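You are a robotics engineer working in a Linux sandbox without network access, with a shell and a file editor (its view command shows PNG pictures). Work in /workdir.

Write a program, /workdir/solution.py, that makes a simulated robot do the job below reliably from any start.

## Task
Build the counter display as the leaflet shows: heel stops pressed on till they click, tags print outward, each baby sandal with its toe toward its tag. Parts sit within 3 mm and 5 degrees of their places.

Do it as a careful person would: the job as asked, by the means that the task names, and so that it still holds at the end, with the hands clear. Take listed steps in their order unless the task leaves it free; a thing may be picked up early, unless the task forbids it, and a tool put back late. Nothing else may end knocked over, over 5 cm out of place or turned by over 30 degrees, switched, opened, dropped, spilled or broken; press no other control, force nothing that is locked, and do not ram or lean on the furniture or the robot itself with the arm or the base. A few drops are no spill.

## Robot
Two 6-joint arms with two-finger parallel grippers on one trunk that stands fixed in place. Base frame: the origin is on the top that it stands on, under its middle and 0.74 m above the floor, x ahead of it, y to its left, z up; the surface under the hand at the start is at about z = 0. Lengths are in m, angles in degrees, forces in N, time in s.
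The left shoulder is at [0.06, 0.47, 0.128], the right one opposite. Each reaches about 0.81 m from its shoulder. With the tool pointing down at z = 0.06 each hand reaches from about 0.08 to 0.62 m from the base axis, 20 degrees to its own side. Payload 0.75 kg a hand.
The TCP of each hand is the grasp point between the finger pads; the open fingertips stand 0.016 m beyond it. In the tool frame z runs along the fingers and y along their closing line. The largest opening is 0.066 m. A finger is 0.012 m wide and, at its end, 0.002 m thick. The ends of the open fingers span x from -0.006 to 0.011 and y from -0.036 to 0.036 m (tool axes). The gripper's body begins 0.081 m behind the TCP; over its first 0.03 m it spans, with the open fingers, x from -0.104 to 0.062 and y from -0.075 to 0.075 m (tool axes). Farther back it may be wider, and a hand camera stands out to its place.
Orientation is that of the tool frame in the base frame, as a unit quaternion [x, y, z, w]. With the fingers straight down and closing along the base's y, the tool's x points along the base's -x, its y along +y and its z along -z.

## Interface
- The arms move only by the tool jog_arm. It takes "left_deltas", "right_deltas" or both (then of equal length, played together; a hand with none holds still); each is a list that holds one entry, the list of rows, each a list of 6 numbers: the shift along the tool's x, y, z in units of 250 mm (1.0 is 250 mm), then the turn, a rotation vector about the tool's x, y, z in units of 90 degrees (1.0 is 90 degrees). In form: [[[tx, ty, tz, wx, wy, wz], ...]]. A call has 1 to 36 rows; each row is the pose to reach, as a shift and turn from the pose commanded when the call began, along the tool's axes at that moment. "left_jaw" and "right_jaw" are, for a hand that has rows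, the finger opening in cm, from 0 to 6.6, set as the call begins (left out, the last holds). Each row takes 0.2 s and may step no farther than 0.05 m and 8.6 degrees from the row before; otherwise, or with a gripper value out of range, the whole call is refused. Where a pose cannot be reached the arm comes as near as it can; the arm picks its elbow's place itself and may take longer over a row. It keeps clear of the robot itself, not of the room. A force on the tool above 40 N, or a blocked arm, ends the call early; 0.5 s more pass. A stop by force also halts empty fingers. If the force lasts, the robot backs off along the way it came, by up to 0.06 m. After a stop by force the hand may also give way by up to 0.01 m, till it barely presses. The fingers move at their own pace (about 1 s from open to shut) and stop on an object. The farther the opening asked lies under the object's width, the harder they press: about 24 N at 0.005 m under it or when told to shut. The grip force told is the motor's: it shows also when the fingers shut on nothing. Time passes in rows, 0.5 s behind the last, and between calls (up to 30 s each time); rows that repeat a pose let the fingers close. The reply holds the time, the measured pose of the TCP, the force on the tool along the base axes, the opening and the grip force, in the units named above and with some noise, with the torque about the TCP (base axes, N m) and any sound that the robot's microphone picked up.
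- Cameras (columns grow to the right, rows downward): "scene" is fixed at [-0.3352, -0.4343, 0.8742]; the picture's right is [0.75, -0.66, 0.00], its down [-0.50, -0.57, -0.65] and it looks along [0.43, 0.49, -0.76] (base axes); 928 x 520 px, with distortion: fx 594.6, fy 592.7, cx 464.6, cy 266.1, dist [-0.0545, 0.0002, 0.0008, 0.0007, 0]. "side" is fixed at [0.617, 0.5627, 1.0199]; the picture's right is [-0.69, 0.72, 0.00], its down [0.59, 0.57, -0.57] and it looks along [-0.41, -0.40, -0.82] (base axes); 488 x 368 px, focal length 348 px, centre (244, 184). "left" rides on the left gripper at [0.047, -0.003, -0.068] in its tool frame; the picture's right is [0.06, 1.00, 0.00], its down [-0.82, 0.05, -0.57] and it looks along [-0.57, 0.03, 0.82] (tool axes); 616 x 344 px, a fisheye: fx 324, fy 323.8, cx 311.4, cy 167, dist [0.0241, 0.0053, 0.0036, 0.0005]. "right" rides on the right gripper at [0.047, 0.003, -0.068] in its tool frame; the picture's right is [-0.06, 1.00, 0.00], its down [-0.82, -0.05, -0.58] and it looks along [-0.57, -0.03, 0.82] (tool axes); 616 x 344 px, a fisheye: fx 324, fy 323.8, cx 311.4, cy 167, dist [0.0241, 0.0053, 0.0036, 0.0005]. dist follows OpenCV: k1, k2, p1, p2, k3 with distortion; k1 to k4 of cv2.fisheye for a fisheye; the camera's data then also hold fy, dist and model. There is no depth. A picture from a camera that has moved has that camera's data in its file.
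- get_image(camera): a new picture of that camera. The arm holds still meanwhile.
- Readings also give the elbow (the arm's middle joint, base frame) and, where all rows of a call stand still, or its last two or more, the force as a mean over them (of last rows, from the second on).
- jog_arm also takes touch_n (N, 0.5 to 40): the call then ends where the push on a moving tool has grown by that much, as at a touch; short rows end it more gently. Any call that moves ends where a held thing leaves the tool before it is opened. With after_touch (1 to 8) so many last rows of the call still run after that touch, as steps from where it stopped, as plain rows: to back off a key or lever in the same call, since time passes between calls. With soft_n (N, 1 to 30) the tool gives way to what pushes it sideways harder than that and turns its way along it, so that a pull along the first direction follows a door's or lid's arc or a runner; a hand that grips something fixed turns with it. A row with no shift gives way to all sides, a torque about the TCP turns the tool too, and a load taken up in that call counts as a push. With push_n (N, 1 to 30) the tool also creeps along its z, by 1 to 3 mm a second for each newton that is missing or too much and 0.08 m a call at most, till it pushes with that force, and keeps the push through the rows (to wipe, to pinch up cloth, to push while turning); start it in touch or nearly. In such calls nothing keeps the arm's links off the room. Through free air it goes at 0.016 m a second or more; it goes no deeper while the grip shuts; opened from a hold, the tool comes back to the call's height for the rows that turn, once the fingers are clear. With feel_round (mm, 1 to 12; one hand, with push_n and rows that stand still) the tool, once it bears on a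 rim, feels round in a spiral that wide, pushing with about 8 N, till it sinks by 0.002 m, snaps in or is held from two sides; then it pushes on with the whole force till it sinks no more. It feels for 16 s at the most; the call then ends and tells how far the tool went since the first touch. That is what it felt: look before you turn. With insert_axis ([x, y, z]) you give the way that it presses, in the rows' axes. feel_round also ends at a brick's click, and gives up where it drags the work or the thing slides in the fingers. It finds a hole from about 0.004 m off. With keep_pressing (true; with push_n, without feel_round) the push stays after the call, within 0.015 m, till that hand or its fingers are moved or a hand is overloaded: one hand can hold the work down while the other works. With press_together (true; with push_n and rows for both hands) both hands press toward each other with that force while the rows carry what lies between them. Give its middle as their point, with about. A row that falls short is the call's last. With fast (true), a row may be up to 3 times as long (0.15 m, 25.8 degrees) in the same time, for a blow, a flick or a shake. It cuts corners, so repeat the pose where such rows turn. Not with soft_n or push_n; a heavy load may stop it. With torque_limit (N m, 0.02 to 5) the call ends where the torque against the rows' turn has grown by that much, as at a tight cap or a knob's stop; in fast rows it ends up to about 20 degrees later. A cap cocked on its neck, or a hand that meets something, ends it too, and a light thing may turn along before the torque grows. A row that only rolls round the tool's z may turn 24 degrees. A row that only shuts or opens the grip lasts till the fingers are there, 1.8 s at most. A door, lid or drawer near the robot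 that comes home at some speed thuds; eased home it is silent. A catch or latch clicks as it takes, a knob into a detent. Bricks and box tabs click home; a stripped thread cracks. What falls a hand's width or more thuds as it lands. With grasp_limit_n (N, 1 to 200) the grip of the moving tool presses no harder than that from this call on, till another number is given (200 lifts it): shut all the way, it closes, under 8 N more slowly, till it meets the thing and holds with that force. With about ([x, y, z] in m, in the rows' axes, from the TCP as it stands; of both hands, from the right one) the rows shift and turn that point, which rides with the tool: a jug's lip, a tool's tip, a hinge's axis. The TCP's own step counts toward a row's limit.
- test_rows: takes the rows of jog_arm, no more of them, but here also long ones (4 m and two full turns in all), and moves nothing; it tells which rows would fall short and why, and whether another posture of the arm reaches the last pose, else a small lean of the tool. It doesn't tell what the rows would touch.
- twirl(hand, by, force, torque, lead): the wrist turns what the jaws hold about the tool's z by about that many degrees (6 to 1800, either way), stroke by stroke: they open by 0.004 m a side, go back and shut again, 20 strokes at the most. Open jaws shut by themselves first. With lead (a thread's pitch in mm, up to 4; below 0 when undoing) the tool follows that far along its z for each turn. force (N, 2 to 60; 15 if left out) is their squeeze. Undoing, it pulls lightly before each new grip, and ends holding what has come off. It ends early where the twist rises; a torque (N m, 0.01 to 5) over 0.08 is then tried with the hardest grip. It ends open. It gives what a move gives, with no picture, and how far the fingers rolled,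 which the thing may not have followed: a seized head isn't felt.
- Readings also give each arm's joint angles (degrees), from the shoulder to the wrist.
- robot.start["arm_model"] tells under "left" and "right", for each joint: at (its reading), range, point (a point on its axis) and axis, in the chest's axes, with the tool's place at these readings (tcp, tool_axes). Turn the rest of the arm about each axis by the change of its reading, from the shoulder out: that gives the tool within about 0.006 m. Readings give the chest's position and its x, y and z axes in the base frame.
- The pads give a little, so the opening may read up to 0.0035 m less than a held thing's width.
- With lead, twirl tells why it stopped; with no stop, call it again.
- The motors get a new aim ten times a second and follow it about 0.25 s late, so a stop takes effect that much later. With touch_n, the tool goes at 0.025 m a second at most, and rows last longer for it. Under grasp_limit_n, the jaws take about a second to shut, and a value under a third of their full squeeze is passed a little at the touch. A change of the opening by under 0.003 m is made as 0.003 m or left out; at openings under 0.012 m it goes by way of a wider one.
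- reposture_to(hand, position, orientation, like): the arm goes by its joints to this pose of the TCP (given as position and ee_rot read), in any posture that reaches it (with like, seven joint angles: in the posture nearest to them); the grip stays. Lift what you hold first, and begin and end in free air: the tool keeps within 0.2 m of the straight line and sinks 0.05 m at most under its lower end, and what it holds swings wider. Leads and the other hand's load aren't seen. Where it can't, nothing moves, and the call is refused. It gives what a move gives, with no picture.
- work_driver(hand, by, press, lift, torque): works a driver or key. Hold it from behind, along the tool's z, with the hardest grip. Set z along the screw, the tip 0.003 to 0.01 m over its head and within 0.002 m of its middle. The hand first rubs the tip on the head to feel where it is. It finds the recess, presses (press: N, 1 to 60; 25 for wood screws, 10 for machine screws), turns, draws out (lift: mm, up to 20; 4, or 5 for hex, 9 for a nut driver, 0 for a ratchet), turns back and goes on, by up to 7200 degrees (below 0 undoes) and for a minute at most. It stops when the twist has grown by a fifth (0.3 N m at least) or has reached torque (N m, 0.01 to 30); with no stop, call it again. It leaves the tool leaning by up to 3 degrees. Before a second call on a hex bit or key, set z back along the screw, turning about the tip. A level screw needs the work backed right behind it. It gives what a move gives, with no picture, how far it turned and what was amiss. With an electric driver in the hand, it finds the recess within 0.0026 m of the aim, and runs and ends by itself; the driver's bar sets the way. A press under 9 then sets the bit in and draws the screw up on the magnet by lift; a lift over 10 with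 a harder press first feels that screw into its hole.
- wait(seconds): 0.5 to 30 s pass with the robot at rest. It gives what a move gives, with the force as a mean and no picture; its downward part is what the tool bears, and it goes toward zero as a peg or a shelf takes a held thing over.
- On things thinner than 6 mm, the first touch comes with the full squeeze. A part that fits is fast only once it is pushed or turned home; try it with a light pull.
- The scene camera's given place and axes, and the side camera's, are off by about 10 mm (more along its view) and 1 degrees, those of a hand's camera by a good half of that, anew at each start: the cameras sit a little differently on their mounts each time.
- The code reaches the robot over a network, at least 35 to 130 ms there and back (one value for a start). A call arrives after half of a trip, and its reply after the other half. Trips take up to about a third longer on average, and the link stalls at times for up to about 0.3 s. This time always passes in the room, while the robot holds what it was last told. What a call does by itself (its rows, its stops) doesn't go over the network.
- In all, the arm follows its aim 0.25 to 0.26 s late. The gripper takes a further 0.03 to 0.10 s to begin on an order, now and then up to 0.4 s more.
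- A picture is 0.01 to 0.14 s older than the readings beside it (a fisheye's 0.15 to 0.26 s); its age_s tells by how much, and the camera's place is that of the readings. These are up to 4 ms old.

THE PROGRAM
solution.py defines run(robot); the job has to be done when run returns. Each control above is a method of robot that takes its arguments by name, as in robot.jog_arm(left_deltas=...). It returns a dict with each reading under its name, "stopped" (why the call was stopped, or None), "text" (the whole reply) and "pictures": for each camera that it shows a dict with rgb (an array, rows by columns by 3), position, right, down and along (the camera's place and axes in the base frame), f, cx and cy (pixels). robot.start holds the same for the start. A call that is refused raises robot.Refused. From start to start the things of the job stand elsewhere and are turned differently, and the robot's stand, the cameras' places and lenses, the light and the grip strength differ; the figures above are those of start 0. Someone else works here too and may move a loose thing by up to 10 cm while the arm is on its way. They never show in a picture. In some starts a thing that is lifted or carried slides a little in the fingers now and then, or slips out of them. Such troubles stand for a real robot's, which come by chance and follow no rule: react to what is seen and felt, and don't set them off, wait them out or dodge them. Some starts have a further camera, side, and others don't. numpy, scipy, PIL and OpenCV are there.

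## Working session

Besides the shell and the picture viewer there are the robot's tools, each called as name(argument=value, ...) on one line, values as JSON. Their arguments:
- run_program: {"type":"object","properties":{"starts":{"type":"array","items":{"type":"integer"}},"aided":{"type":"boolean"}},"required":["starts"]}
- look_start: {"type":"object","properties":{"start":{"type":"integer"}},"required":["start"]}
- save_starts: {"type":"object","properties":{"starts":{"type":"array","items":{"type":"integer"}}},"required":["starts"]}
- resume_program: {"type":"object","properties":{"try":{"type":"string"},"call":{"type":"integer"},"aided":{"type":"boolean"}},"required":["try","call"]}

Start 0 reads:
t: 0.0
left_position: [0.3042, 0.1795, 0.2465]
left_ee_rot: [0.003, 1.0, 0.006, -0.004]
left_force: [0.8, -0.4, -0.3]
left_torque: [-0.04, 0.0, 0.0]
left_gripper_width: 0.0659
left_finger_force: 0.1
left_joint angles: [49.9, 4.6, 0.0, 80.8, 0.0, 95.4, 49.6]
left_elbow: [0.114, 0.406, 0.4219]
right_position: [0.3293, -0.1258, 0.217]
right_ee_rot: [-0.002, 1.0, -0.006, -0.005]
right_force: [0.5, -0.1, -0.3]
right_torque: [0.02, 0.0, 0.01]
right_gripper_width: 0.0659
right_finger_force: 0.0
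right_joint angles: [52.0, 16.1, 0.0, 70.6, 0.0, 94.1, 51.7]
right_elbow: [0.1461, -0.3591, 0.4]
chest position: [0.0002, -0.0001, 0.1279]
chest axes: [[1.0, -0.0002, 0.0], [0.0002, 1.0, 0.0], [0.0, 0.0, 1.0]]
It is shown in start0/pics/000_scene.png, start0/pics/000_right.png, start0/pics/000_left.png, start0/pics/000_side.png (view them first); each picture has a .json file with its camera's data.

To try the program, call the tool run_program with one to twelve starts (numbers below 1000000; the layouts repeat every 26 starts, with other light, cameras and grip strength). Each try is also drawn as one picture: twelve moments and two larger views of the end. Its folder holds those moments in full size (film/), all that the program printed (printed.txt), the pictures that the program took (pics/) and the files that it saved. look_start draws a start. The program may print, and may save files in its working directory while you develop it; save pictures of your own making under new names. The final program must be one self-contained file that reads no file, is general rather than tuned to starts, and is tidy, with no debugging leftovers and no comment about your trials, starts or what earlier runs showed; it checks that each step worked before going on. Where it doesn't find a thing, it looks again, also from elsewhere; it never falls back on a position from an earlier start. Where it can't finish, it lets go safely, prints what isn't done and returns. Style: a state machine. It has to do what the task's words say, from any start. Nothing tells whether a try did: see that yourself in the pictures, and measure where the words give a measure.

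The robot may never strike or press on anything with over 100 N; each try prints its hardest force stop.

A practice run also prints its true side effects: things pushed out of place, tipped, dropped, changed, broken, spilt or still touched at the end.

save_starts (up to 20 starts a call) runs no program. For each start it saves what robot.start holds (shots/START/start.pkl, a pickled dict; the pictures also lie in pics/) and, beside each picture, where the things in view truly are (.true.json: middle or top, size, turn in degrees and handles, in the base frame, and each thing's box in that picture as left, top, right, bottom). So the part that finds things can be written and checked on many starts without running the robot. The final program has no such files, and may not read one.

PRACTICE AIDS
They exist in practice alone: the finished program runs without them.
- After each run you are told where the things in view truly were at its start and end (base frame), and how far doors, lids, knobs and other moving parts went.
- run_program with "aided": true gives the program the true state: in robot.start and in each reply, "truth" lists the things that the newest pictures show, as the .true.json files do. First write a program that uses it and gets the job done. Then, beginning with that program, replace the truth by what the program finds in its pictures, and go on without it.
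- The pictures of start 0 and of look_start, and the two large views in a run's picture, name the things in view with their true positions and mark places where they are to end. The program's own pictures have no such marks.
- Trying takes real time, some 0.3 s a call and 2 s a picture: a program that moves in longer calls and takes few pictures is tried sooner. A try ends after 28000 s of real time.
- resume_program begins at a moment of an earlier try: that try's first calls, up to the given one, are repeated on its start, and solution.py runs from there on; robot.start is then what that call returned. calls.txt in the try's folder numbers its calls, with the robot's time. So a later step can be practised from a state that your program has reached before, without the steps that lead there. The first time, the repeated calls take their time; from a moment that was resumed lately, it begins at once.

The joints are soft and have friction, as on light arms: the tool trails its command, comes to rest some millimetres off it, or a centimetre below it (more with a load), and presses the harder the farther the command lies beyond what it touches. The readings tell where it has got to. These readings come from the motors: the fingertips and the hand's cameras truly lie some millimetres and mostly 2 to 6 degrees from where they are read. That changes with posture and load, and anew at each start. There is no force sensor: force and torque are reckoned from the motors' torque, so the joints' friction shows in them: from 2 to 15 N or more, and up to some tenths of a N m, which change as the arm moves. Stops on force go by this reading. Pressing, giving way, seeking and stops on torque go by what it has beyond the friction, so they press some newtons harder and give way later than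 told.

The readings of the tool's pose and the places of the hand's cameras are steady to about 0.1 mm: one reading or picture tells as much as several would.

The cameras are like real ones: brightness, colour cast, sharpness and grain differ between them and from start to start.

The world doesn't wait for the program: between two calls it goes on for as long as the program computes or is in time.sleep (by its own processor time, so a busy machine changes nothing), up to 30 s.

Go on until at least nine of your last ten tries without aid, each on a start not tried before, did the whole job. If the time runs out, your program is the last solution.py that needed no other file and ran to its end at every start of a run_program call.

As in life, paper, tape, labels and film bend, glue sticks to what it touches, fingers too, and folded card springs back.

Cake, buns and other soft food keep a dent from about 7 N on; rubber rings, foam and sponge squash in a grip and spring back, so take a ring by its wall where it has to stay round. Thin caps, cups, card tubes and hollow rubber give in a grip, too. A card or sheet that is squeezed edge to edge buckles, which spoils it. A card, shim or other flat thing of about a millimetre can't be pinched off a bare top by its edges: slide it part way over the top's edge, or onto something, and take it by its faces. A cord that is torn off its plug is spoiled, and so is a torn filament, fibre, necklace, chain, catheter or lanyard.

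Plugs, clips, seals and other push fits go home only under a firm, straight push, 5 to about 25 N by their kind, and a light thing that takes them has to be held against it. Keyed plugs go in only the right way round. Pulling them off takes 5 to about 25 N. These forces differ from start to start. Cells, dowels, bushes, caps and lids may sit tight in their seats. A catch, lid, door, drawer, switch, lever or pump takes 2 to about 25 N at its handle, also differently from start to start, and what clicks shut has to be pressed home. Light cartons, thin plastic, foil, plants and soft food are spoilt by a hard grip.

```bash
cd /workdir; ls -laR . | head -50; for f in start0/pics/*.json; do echo $f; cat $f; echo; done; nproc; python3 -c "import cv2, scipy, numpy; print(cv2.__version__, scipy.__version__, numpy.__version__)"
```

```text
.:
total 16
drwxr-xr-x  4 agent agent 4096 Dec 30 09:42 .
drwxr-xr-x 22 root  root  4096 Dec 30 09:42 ..
drwxr-xr-x  2 agent agent 4096 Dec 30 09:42 pics
drwxr-xr-x  3 agent agent 4096 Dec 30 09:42 start0

./pics:
total 8
drwxr-xr-x 2 agent agent 4096 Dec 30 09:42 .
drwxr-xr-x 4 agent agent 4096 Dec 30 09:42 ..

./start0:
total 12
drwxr-xr-x 3 agent agent 4096 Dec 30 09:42 .
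drwxr-xr-x 4 agent agent 4096 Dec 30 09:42 ..
drwxr-xr-x 2 agent agent 4096 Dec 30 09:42 pics

./start0/pics:
total 1676
drwxr-xr-x 2 agent agent   4096 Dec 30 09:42 .
drwxr-xr-x 3 agent agent   4096 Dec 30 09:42 ..
-rw-r--r-- 1 agent agent    271 Jan  1  1970 000_left.json
-rw-r--r-- 1 agent agent 318034 Jan  1  1970 000_left.png
-rw-r--r-- 1 agent agent    274 Jan  1  1970 000_right.json
-rw-r--r-- 1 agent agent 336645 Jan  1  1970 000_right.png
-rw-r--r-- 1 agent agent    278 Jan  1  1970 000_scene.json
-rw-r--r-- 1 agent agent 700551 Jan  1  1970 000_scene.png
-rw-r--r-- 1 agent agent    196 Jan  1  1970 000_side.json
-rw-r--r-- 1 agent agent 325023 Jan  1  1970 000_side.png
start0/pics/000_left.json
{"position": [0.2583, 0.1761, 0.3155], "right": [-0.0549, 0.9984, 0.012], "down": [0.8226, 0.0383, 0.5673], "along": [0.566, 0.0411, -0.8234], "f": 324.0, "cx": 311.4, "cy": 167.0, "fy": 323.8, "dist": [0.0241, 0.0053, 0.0036, 0.0005], "model": "fisheye", "age_s": 0.188}
start0/pics/000_right.json
{"position": [0.2829, -0.1225, 0.2854], "right": [0.0568, 0.9983, -0.0129], "down": [0.8224, -0.0395, 0.5676], "along": [0.5661, -0.0428, -0.8233], "f": 324.0, "cx": 311.4, "cy": 167.0, "fy": 323.8, "dist": [0.0241, 0.0053, 0.0036, 0.0005], "model": "fisheye", "age_s": 0.2}
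start0/pics/000_scene.json
{"position": [-0.3352, -0.4343, 0.8742], "right": [0.7505, -0.6608, 0.0], "down": [-0.5041, -0.5725, -0.6466], "along": [0.4273, 0.4853, -0.7628], "f": 594.6, "cx": 464.6, "cy": 266.1, "fy": 592.7, "dist": [-0.0545, 0.0002, 0.0008, 0.0007, 0], "model": "radial", "age_s": 0.095}
start0/pics/000_side.json
{"position": [0.617, 0.5627, 1.0199], "right": [-0.692, 0.7219, 0.0], "down": [0.5923, 0.5678, -0.5716], "along": [-0.4127, -0.3956, -0.8205], "f": 347.5, "cx": 244.0, "cy": 184.0, "age_s": 0.097}
2
4.12.0 1.16.1 2.3.5
```

View /workdir/start0/pics/000_scene.png

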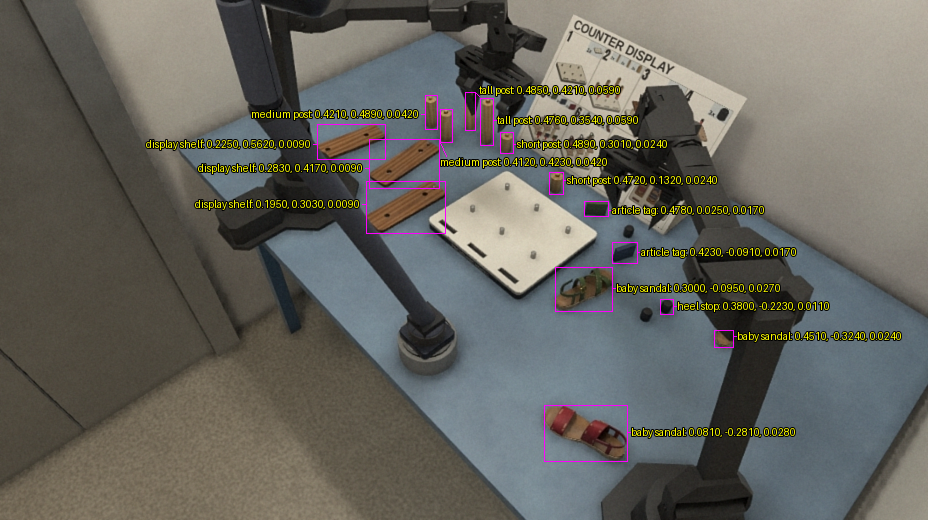

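View /workdir/start0/pics/000_right.png

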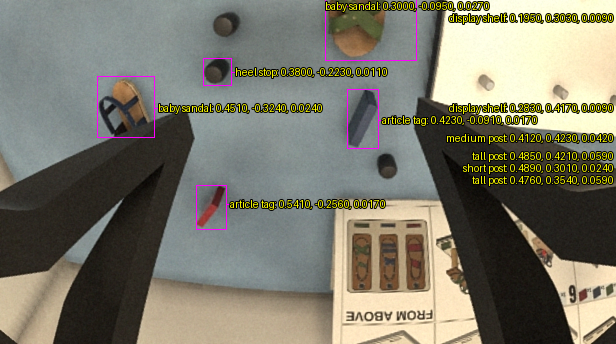

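View /workdir/start0/pics/000_left.png

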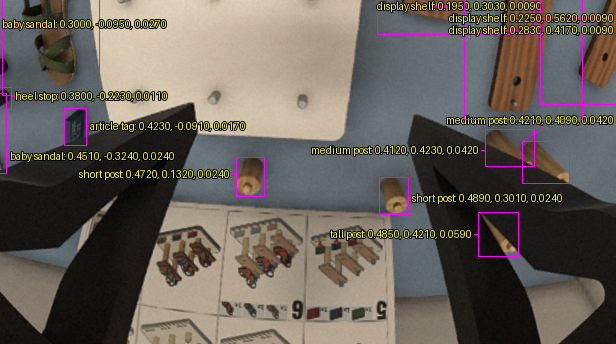

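View /workdir/start0/pics/000_side.png

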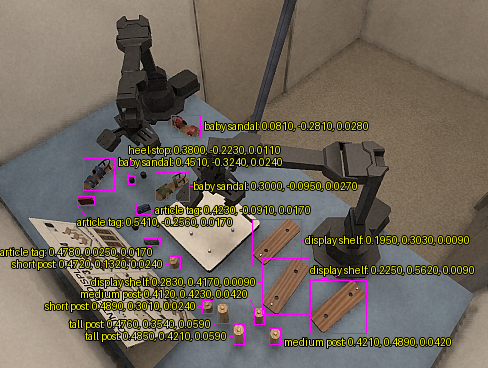

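save_starts(starts=[0,1,2,3,4,5,6,7,8,9,10,11,12])

```text
shots/0: start.pkl, pics/000_scene.true.json, pics/000_right.true.json, pics/000_left.true.json, pics/000_side.true.json
shots/1: start.pkl, pics/000_scene.true.json, pics/000_right.true.json, pics/000_left.true.json, pics/000_side.true.json
shots/2: start.pkl, pics/000_scene.true.json, pics/000_right.true.json, pics/000_left.true.json, pics/000_side.true.json
shots/3: start.pkl, pics/000_scene.true.json, pics/000_right.true.json, pics/000_left.true.json, pics/000_side.true.json
shots/4: start.pkl, pics/000_scene.true.json, pics/000_right.true.json, pics/000_left.true.json, pics/000_side.true.json
shots/5: start.pkl, pics/000_scene.true.json, pics/000_right.true.json, pics/000_left.true.json, pics/000_side.true.json
shots/6: start.pkl, pics/000_scene.true.json, pics/000_right.true.json, pics/000_left.true.json, pics/000_side.true.json
shots/7: start.pkl, pics/000_scene.true.json, pics/000_right.true.json, pics/000_left.true.json, pics/000_side.true.json
shots/8: start.pkl, pics/000_scene.true.json, pics/000_right.true.json, pics/000_left.true.json, pics/000_side.true.json
shots/9: start.pkl, pics/000_scene.true.json, pics/000_right.true.json, pics/000_left.true.json, pics/000_side.true.json
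shots/10: start.pkl, pics/000_scene.true.json, pics/000_right.true.json, pics/000_left.true.json, pics/000_side.true.json
shots/11: start.pkl, pics/000_scene.true.json, pics/000_right.true.json, pics/000_left.true.json, pics/000_side.true.json
shots/12: start.pkl, pics/000_scene.true.json, pics/000_right.true.json, pics/000_left.true.json, pics/000_side.true.json
```

look_start(start=1)

```text
t: 0.0
left_position: [0.3719, 0.395, 0.2671]
left_ee_rot: [0.001, 1.0, 0.003, -0.006]
left_force: [-1.2, -0.3, 0.1]
left_torque: [0.01, 0.0, 0.0]
left_gripper_width: 0.066
left_finger_force: 0.0
left_joint angles: [13.6, -6.5, 0.0, 90.0, -0.1, 97.3, 13.4]
left_elbow: [0.0851, 0.4641, 0.4328]
right_position: [0.2853, -0.0436, 0.2463]
right_ee_rot: [-0.002, 1.0, -0.007, -0.003]
right_force: [0.1, -0.1, 0.1]
right_torque: [-0.02, 0.03, -0.03]
right_gripper_width: 0.066
right_finger_force: 0.0
right_joint angles: [62.1, 29.0, 0.0, 44.6, 0.1, 107.3, 61.9]
right_elbow: [0.152, -0.2949, 0.361]
chest position: [0.0001, -0.0, 0.128]
chest axes: [[1.0, -0.0002, 0.0], [0.0002, 1.0, 0.0], [0.0, 0.0, 1.0]]
pictures: runs/002_start1/pics/000_scene.png, runs/002_start1/pics/000_right.png, runs/002_start1/pics/000_left.png, runs/002_start1/pics/000_side.png
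```

```bash
cd /workdir; ls -R shots/0 runs; cat shots/0/pics/000_scene.true.json; echo; cat shots/0/pics/000_left.true.json; python3 -c "
import pickle
d=pickle.load(open('shots/0/start.pkl','rb'))
for k,v in d.items():
    if k=='pictures':
        for c,p in v.items(): print(c,{a:(b if a!='rgb' else b.shape) for a,b in p.items()})
    else: print(k,':',v)
"
```

```text
runs:
002_start1

runs/002_start1:
pics

runs/002_start1/pics:
000_left.json
000_left.png
000_right.json
000_right.png
000_scene.json
000_scene.png
000_side.json
000_side.png

shots/0:
pics
start.pkl

shots/0/pics:
000_left.json
000_left.png
000_left.true.json
000_right.json
000_right.png
000_right.true.json
000_scene.json
000_scene.png
000_scene.true.json
000_side.json
000_side.png
000_side.true.json
{"time_s": 0.0, "things": [{"name": "short post", "centre": [0.472, 0.132, 0.024], "size": [0.026, 0.026, 0.048], "yaw": 48.0, "tilt": 0, "foot_top_z": [0.0, 0.048], "box": [549, 172, 563, 194]}, {"name": "short post", "centre": [0.489, 0.301, 0.024], "size": [0.026, 0.026, 0.048], "yaw": 144.0, "tilt": 0, "foot_top_z": [0.0, 0.048], "box": [500, 132, 513, 153]}, {"name": "display shelf", "centre": [0.195, 0.303, 0.009], "size": [0.058, 0.176, 0.017], "yaw": -91.0, "tilt": 0, "foot_top_z": [0.0, 0.017], "box": [366, 181, 445, 233]}, {"name": "article tag", "centre": [0.541, -0.256, 0.017], "size": [0.044, 0.009, 0.034], "yaw": -38.0, "tilt": 0, "foot_top_z": [0.0, 0.034]}, {"name": "baby sandal", "centre": [0.081, -0.281, 0.028], "size": [0.047, 0.135, 0.055], "yaw": -166.0, "tilt": 0, "foot_top_z": [0.0, 0.055], "box": [544, 405, 627, 461]}, {"name": "medium post", "centre": [0.421, 0.489, 0.042], "size": [0.026, 0.026, 0.083], "yaw": -59.0, "tilt": 0, "foot_top_z": [0.0, 0.083], "box": [425, 95, 437, 129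]}, {"name": "medium post", "centre": [0.412, 0.423, 0.042], "size": [0.026, 0.026, 0.083], "yaw": 36.0, "tilt": 0, "foot_top_z": [0.0, 0.083], "box": [440, 109, 452, 142]}, {"name": "display shelf", "centre": [0.283, 0.417, 0.009], "size": [0.058, 0.176, 0.017], "yaw": -84.0, "tilt": 0, "foot_top_z": [0.0, 0.017], "box": [369, 139, 439, 188]}, {"name": "article tag", "centre": [0.423, -0.091, 0.017], "size": [0.044, 0.009, 0.034], "yaw": 161.0, "tilt": 0, "foot_top_z": [0.0, 0.034], "box": [612, 242, 637, 263]}, {"name": "baby sandal", "centre": [0.451, -0.324, 0.024], "size": [0.048, 0.135, 0.047], "yaw": 100.0, "tilt": 0, "foot_top_z": [0.0, 0.048], "box": [714, 330, 733, 347]}, {"name": "tall post", "centre": [0.476, 0.354, 0.059], "size": [0.026, 0.026, 0.118], "yaw": -70.0, "tilt": 0, "foot_top_z": [0.0, 0.118], "box": [480, 98, 493, 145]}, {"name": "tall post", "centre": [0.485, 0.421, 0.059], "size": [0.026, 0.026, 0.118], "yaw": -74.0, "tilt": 0, "foot_top_z": [0.0, 0.118], "box": [465, 92, 475, 130]}, {"name": "display shelf", "centre": [0.225, 0.562, 0.009], "size": [0.058, 0.176, 0.017], "yaw": 81.0, "tilt": 0, "foot_top_z": [0.0, 0.017], "box": [317, 124, 385, 159]}, {"name": "article tag", "centre": [0.478, 0.025, 0.017], "size": [0.044, 0.009, 0.034], "yaw": 135.0, "tilt": 0, "foot_top_z": [0.0, 0.034], "box": [584, 201, 608, 216]}, {"name": "baby sandal", "centre": [0.3, -0.095, 0.027], "size": [0.047, 0.135, 0.054], "yaw": 83.0, "tilt": 0, "foot_top_z": [0.0, 0.054], "box": [555, 267, 612, 311]}, {"name": "heel stop", "centre": [0.38, -0.223, 0.011], "size": [0.02, 0.02, 0.022], "yaw": 16.0, "tilt": 0, "foot_top_z": [0.0, 0.022], "box": [660, 299, 673, 314]}]}
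{"time_s": 0.0, "things": [{"name": "short post", "centre": [0.472, 0.132, 0.024], "size": [0.026, 0.026, 0.048], "yaw": 48.0, "tilt": 0, "foot_top_z": [0.0, 0.048], "box": [236, 157, 264, 196]}, {"name": "short post", "centre": [0.489, 0.301, 0.024], "size": [0.026, 0.026, 0.048], "yaw": 144.0, "tilt": 0, "foot_top_z": [0.0, 0.048], "box": [379, 177, 408, 214]}, {"name": "display shelf", "centre": [0.195, 0.303, 0.009], "size": [0.058, 0.176, 0.017], "yaw": -91.0, "tilt": 0, "foot_top_z": [0.0, 0.017], "box": [377, -172, 534, 34]}, {"name": "article tag", "centre": [0.541, -0.256, 0.017], "size": [0.044, 0.009, 0.034], "yaw": -38.0, "tilt": 0, "foot_top_z": [0.0, 0.034]}, {"name": "baby sandal", "centre": [0.081, -0.281, 0.028], "size": [0.047, 0.135, 0.055], "yaw": -166.0, "tilt": 0, "foot_top_z": [0.0, 0.055]}, {"name": "medium post", "centre": [0.421, 0.489, 0.042], "size": [0.026, 0.026, 0.083], "yaw": -59.0, "tilt": 0, "foot_top_z": [0.0, 0.083], "box": [522, 141, 569, 183]}, {"name": "medium post", "centre": [0.412, 0.423, 0.042], "size": [0.026, 0.026, 0.083], "yaw": 36.0, "tilt": 0, "foot_top_z": [0.0, 0.083], "box": [485, 129, 534, 166]}, {"name": "display shelf", "centre": [0.283, 0.417, 0.009], "size": [0.058, 0.176, 0.017], "yaw": -84.0, "tilt": 0, "foot_top_z": [0.0, 0.017], "box": [464, -60, 582, 119]}, {"name": "article tag", "centre": [0.423, -0.091, 0.017], "size": [0.044, 0.009, 0.034], "yaw": 161.0, "tilt": 0, "foot_top_z": [0.0, 0.034], "box": [64, 108, 86, 145]}, {"name": "baby sandal", "centre": [0.451, -0.324, 0.024], "size": [0.048, 0.135, 0.047], "yaw": 100.0, "tilt": 0, "foot_top_z": [0.0, 0.048], "box": [-58, 93, 6, 173]}, {"name": "tall post", "centre": [0.476, 0.354, 0.059], "size": [0.026, 0.026, 0.118], "yaw": -70.0, "tilt": 0, "foot_top_z":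 [0.0, 0.118]}, {"name": "tall post", "centre": [0.485, 0.421, 0.059], "size": [0.026, 0.026, 0.118], "yaw": -74.0, "tilt": 0, "foot_top_z": [0.0, 0.118], "box": [478, 212, 518, 256]}, {"name": "display shelf", "centre": [0.225, 0.562, 0.009], "size": [0.058, 0.176, 0.017], "yaw": 81.0, "tilt": 0, "foot_top_z": [0.0, 0.017], "box": [540, -87, 680, 104]}, {"name": "article tag", "centre": [0.478, 0.025, 0.017], "size": [0.044, 0.009, 0.034], "yaw": 135.0, "tilt": 0, "foot_top_z": [0.0, 0.034]}, {"name": "baby sandal", "centre": [0.3, -0.095, 0.027], "size": [0.047, 0.135, 0.054], "yaw": 83.0, "tilt": 0, "foot_top_z": [0.0, 0.054], "box": [2, -47, 99, 95]}, {"name": "heel stop", "centre": [0.38, -0.223, 0.011], "size": [0.02, 0.02, 0.022], "yaw": 16.0, "tilt": 0, "foot_top_z": [0.0, 0.022], "box": [-10, 87, 11, 109]}]}stopped : None
text : t: 0.0
left_position: [0.3042, 0.1795, 0.2465]
left_ee_rot: [0.003, 1.0, 0.006, -0.004]
left_force: [0.8, -0.4, -0.3]
left_torque: [-0.04, 0.0, 0.0]
left_gripper_width: 0.0659
left_finger_force: 0.1
left_joint angles: [49.9, 4.6, 0.0, 80.8, 0.0, 95.4, 49.6]
left_elbow: [0.114, 0.406, 0.4219]
right_position: [0.3293, -0.1258, 0.217]
right_ee_rot: [-0.002, 1.0, -0.006, -0.005]
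right_force: [0.5, -0.1, -0.3]
right_torque: [0.02, 0.0, 0.01]
right_gripper_width: 0.0659
right_finger_force: 0.0
right_joint angles: [52.0, 16.1, 0.0, 70.6, 0.0, 94.1, 51.7]
right_elbow: [0.1461, -0.3591, 0.4]
chest position: [0.0002, -0.0001, 0.1279]
chest axes: [[1.0, -0.0002, 0.0], [0.0002, 1.0, 0.0], [0.0, 0.0, 1.0]]
t : 0.0
left_position : [0.3042, 0.1795, 0.2465]
left_ee_rot : [0.003, 1.0, 0.006, -0.004]
left_force : [0.8, -0.4, -0.3]
left_torque : [-0.04, 0.0, 0.0]
left_gripper_width : 0.0659
left_finger_force : 0.1
left_joint angles : [49.9, 4.6, 0.0, 80.8, 0.0, 95.4, 49.6]
left_elbow : [0.114, 0.406, 0.4219]
right_position : [0.3293, -0.1258, 0.217]
right_ee_rot : [-0.002, 1.0, -0.006, -0.005]
right_force : [0.5, -0.1, -0.3]
right_torque : [0.02, 0.0, 0.01]
right_gripper_width : 0.0659
right_finger_force : 0.0
right_joint angles : [52.0, 16.1, 0.0, 70.6, 0.0, 94.1, 51.7]
right_elbow : [0.1461, -0.3591, 0.4]
chest position : [0.0002, -0.0001, 0.1279]
chest axes : [[1.0, -0.0002, 0.0], [0.0002, 1.0, 0.0], [0.0, 0.0, 1.0]]
scene {'position': array([-0.3352, -0.4343,  0.8742]), 'right': array([ 0.7505, -0.6608,  0.    ]), 'down': array([-0.5041, -0.5725, -0.6466]), 'along': array([ 0.4273,  0.4853, -0.7628]), 'f': 594.6, 'cx': 464.6, 'cy': 266.1, 'fy': 592.7, 'dist': array([-0.0545,  0.0002,  0.0008,  0.0007,  0.    ]), 'model': 'radial', 'age_s': 0.095, 'rgb': (520, 928, 3)}
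right {'position': array([ 0.2829, -0.1225,  0.2854]), 'right': array([ 0.0568,  0.9983, -0.0129]), 'down': array([ 0.8224, -0.0395,  0.5676]), 'along': array([ 0.5661, -0.0428, -0.8233]), 'f': 324.0, 'cx': 311.4, 'cy': 167.0, 'fy': 323.8, 'dist': array([0.0241, 0.0053, 0.0036, 0.0005]), 'model': 'fisheye', 'age_s': 0.2, 'rgb': (344, 616, 3)}
left {'position': array([0.2583, 0.1761, 0.3155]), 'right': array([-0.0549,  0.9984,  0.012 ]), 'down': array([0.8226, 0.0383, 0.5673]), 'along': array([ 0.566 ,  0.0411, -0.8234]), 'f': 324.0, 'cx': 311.4, 'cy': 167.0, 'fy': 323.8, 'dist': array([0.0241, 0.0053, 0.0036, 0.0005]), 'model': 'fisheye', 'age_s': 0.188, 'rgb': (344, 616, 3)}
side {'position': array([0.617 , 0.5627, 1.0199]), 'right': array([-0.692 ,  0.7219,  0.    ]), 'down': array([ 0.5923,  0.5678, -0.5716]), 'along': array([-0.4127, -0.3956, -0.8205]), 'f': 347.5, 'cx': 244.0, 'cy': 184.0, 'age_s': 0.097, 'rgb': (368, 488, 3)}
arm_model : {'left': {'at': [49.94, 4.59, 0.0, 80.85, -0.01, 95.42, 49.62], 'range': [[-175.0, 175.0], [-104.0, 70.0], [0.0, 0.0], [2.0, 178.0], [-175.0, 175.0], [-105.0, 126.0], [-175.0, 175.0]], 'point': [[0.06, 0.47, -0.048], [0.06, 0.47, 0.0], [0.06, 0.47, 0.0], [0.1136, 0.4062, 0.2943], [0.2419, 0.2536, 0.3102], [0.3061, 0.1773, 0.3182], [0.3051, 0.1785, 0.2135]], 'axis': [[0.0, 0.0, -1.0], [0.7654, 0.6436, 0.0], [0.0, 0.0, 0.0], [0.7654, 0.6436, 0.0], [-0.6415, 0.763, -0.0796], [0.7654, 0.6436, 0.0001], [0.0095, -0.0114, 0.9999]], 'slides': [False, False, False, False, False, False, False], 'tcp': [0.3043, 0.1796, 0.1185], 'tool_axes': [[-1.0, 0.0048, 0.0087], [0.0049, 0.9999, 0.0114], [-0.0087, 0.0114, -0.9999]]}, 'right': {'at': [51.97, 16.13, 0.0, 70.63, -0.02, 94.12, 51.75], 'range': [[-175.0, 175.0], [-104.0, 70.0], [0.0, 0.0], [2.0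, 178.0], [-175.0, 175.0], [-105.0, 126.0], [-175.0, 175.0]], 'point': [[0.06, -0.47, -0.048], [0.06, -0.47, 0.0], [0.06, -0.47, 0.0], [0.1466, -0.3593, 0.2717], [0.2696, -0.202, 0.283], [0.3311, -0.1234, 0.2887], [0.3301, -0.1246, 0.1839]], 'axis': [[0.0, 0.0, 1.0], [-0.7877, 0.616, 0.0], [0.0, 0.0, 0.0], [-0.7877, 0.616, 0.0], [0.615, 0.7865, 0.0566], [-0.7877, 0.616, -0.0003], [-0.0091, -0.0122, -0.9999]], 'slides': [False, False, False, False, False, False, False], 'tcp': [0.3293, -0.1258, 0.089], 'tool_axes': [[-1.0, -0.0031, 0.0084], [-0.0032, 0.9999, -0.0122], [-0.0084, -0.0122, -0.9999]]}}
```

View /workdir/runs/002_start1/pics/000_scene.png

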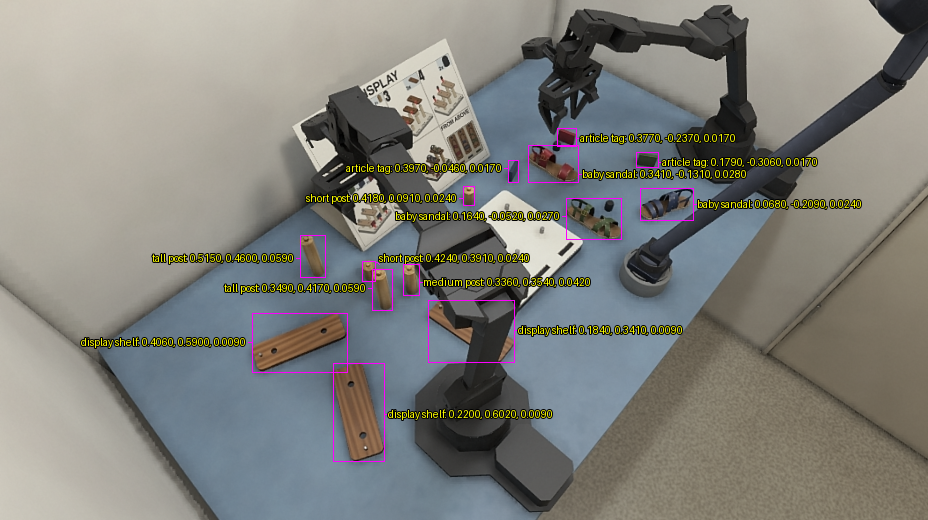

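```bash
cd /workdir; mkdir -p v; cat > mont.py <<'E'
import sys,cv2,numpy as np
def mont(files,out,cols=2,scale=1.0):
    ims=[cv2.imread(f) if isinstance(f,str) else f for f in files]
    ims=[cv2.resize(i,None,fx=scale,fy=scale,interpolation=cv2.INTER_CUBIC if scale>1 else cv2.INTER_AREA) for i in ims]
    h=max(i.shape[0] for i in ims);w=max(i.shape[1] for i in ims)
    rows=(len(ims)+cols-1)//cols
    M=np.zeros((rows*h,cols*w,3),np.uint8)
    for k,i in enumerate(ims):
        M[k//cols*h:k//cols*h+i.shape[0],k%cols*w:k%cols*w+i.shape[1]]=i
    cv2.imwrite(out,M)
if __name__=='__main__':
    mont(sys.argv[4:],sys.argv[1],int(sys.argv[2]),float(sys.argv[3]))
E
python3 mont.py v/a.png 2 1 shots/{0,2,3,4,5,6}/pics/000_scene.png; python3 mont.py v/b.png 2 1 shots/{7,8,9,10,11,12}/pics/000_scene.png
```

```text
(no output)
```

View /workdir/v/a.png

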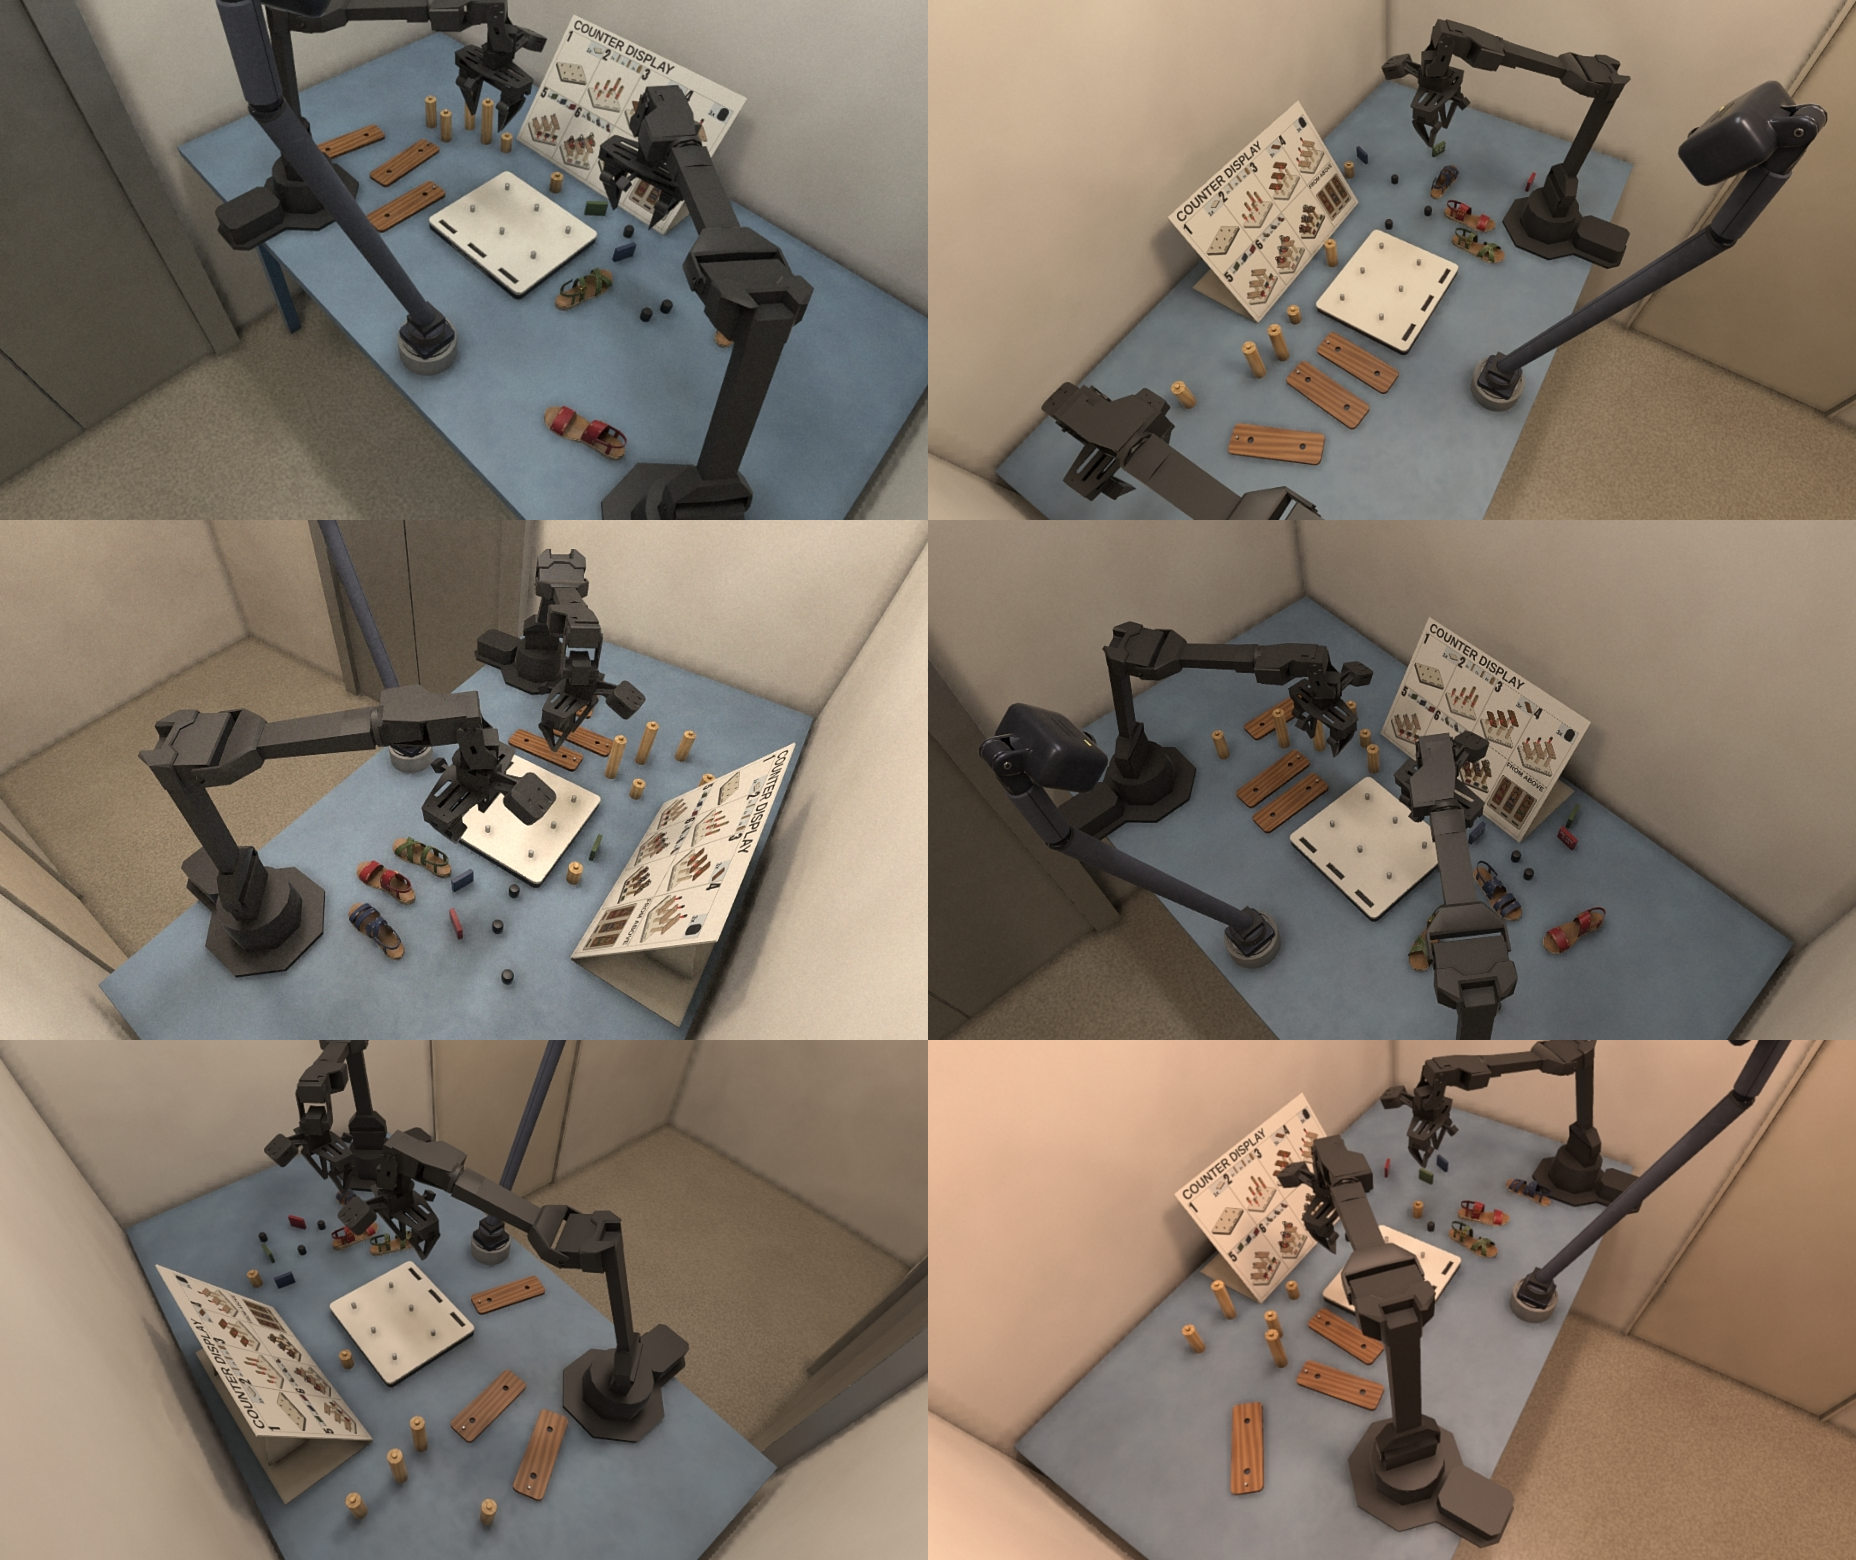

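View /workdir/v/b.png

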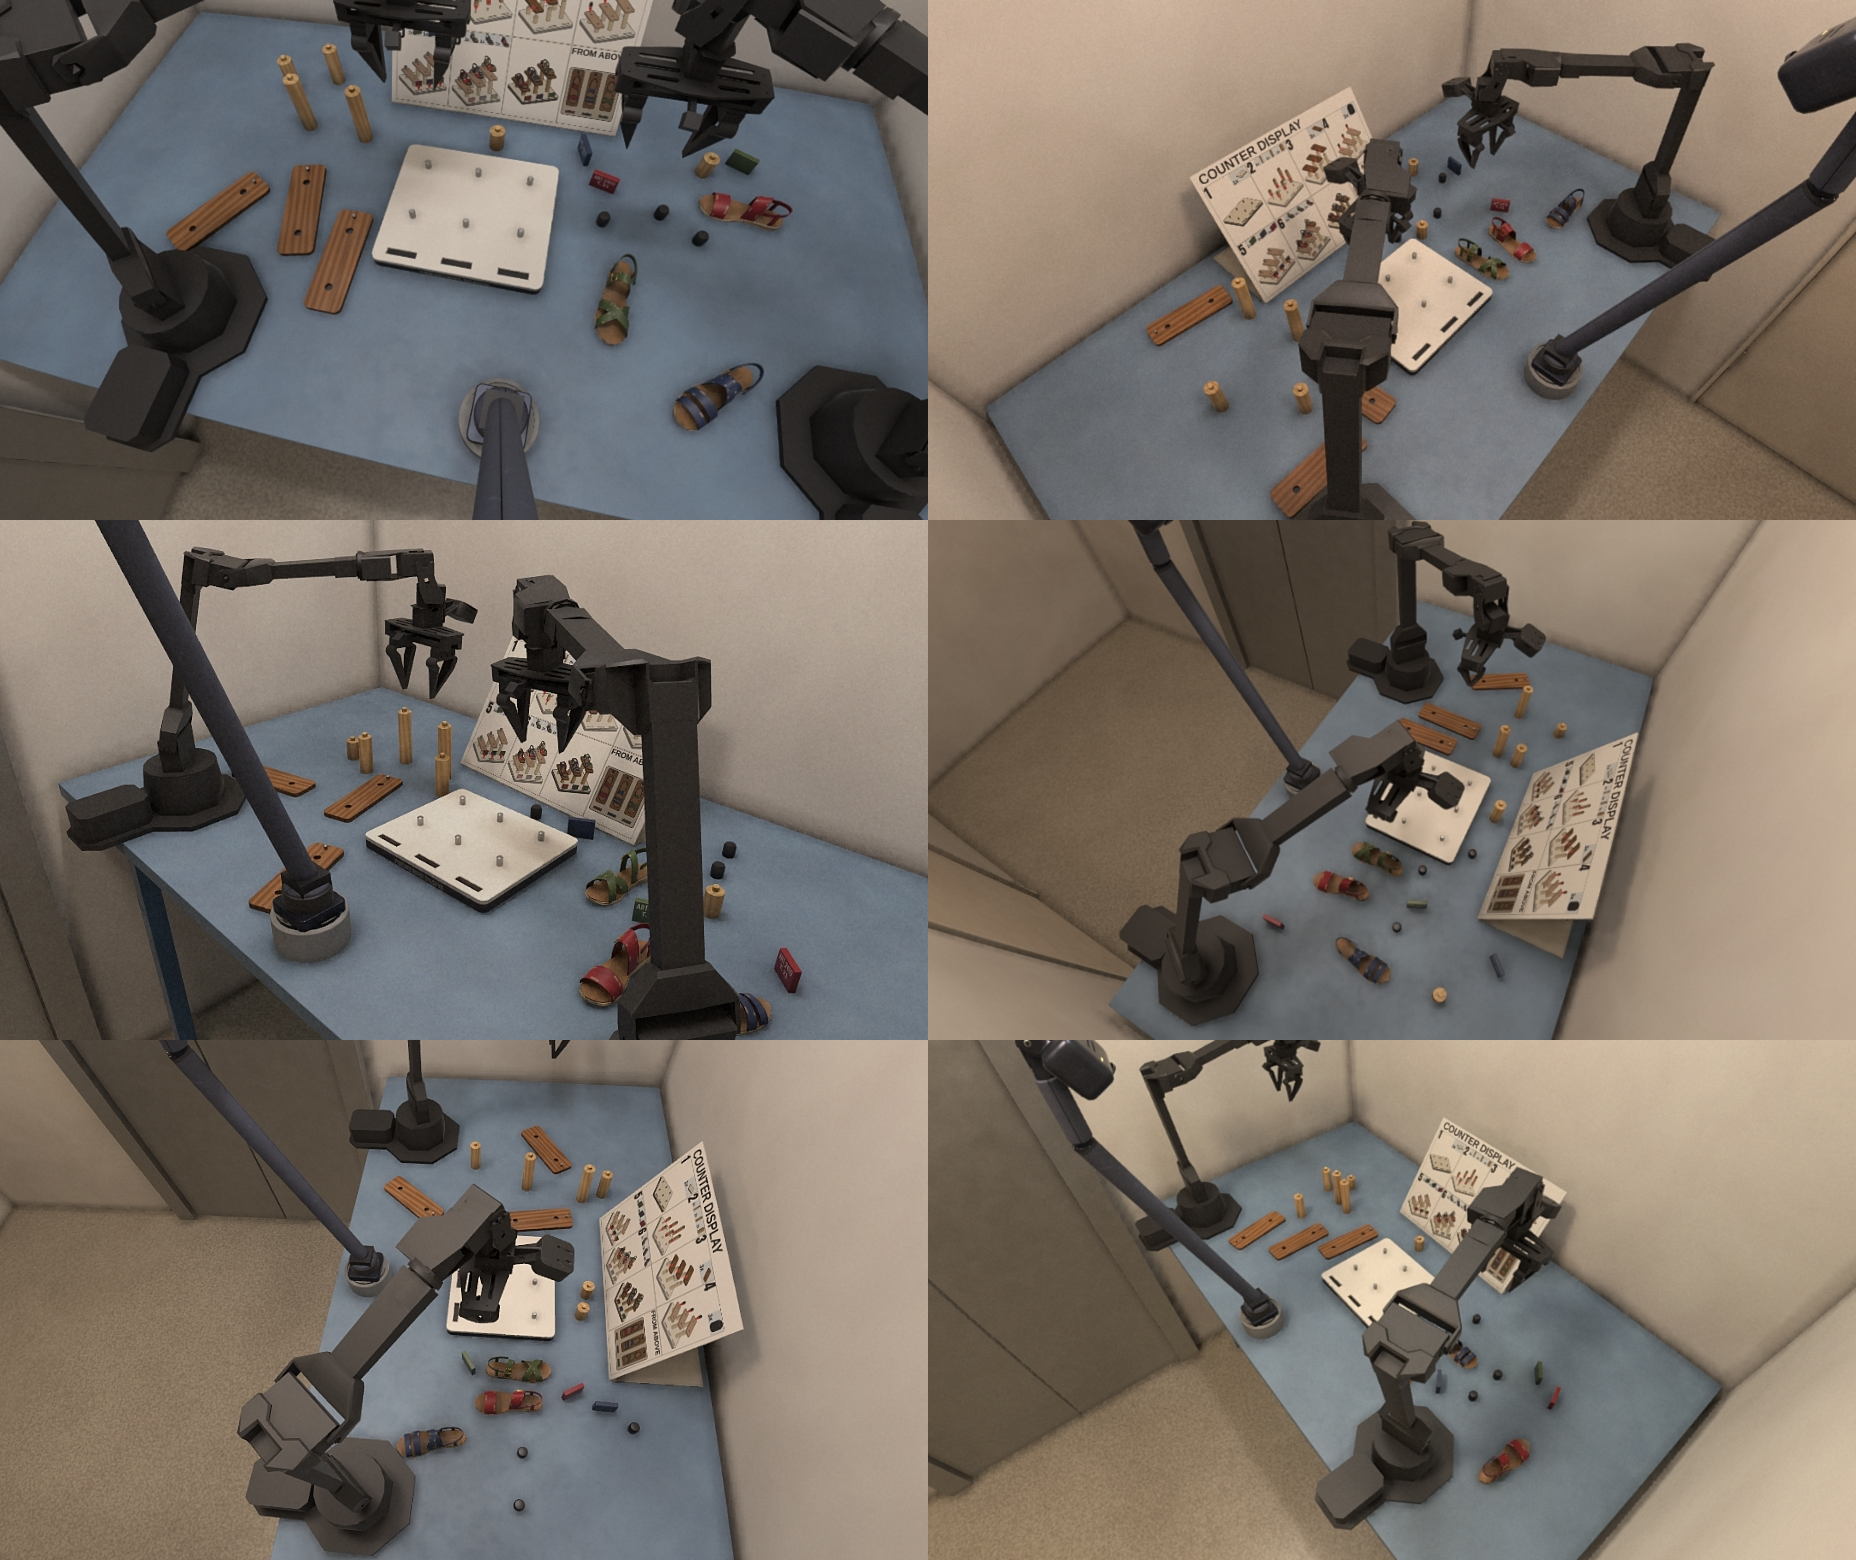

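save_starts(starts=[13,14,15,16,17,18,19,20,21,22,23,24,25])

```text
shots/13: start.pkl, pics/000_scene.true.json, pics/000_right.true.json, pics/000_left.true.json, pics/000_side.true.json
shots/14: start.pkl, pics/000_scene.true.json, pics/000_right.true.json, pics/000_left.true.json, pics/000_side.true.json
shots/15: start.pkl, pics/000_scene.true.json, pics/000_right.true.json, pics/000_left.true.json, pics/000_side.true.json
shots/16: start.pkl, pics/000_scene.true.json, pics/000_right.true.json, pics/000_left.true.json, pics/000_side.true.json
shots/17: start.pkl, pics/000_scene.true.json, pics/000_right.true.json, pics/000_left.true.json, pics/000_side.true.json
shots/18: start.pkl, pics/000_scene.true.json, pics/000_right.true.json, pics/000_left.true.json, pics/000_side.true.json
shots/19: start.pkl, pics/000_scene.true.json, pics/000_right.true.json, pics/000_left.true.json, pics/000_side.true.json
shots/20: start.pkl, pics/000_scene.true.json, pics/000_right.true.json, pics/000_left.true.json, pics/000_side.true.json
shots/21: start.pkl, pics/000_scene.true.json, pics/000_right.true.json, pics/000_left.true.json, pics/000_side.true.json
shots/22: start.pkl, pics/000_scene.true.json, pics/000_right.true.json, pics/000_left.true.json, pics/000_side.true.json
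shots/23: start.pkl, pics/000_scene.true.json, pics/000_right.true.json, pics/000_left.true.json, pics/000_side.true.json
shots/24: start.pkl, pics/000_scene.true.json, pics/000_right.true.json, pics/000_left.true.json, pics/000_side.true.json
shots/25: start.pkl, pics/000_scene.true.json, pics/000_right.true.json, pics/000_left.true.json, pics/000_side.true.json
```

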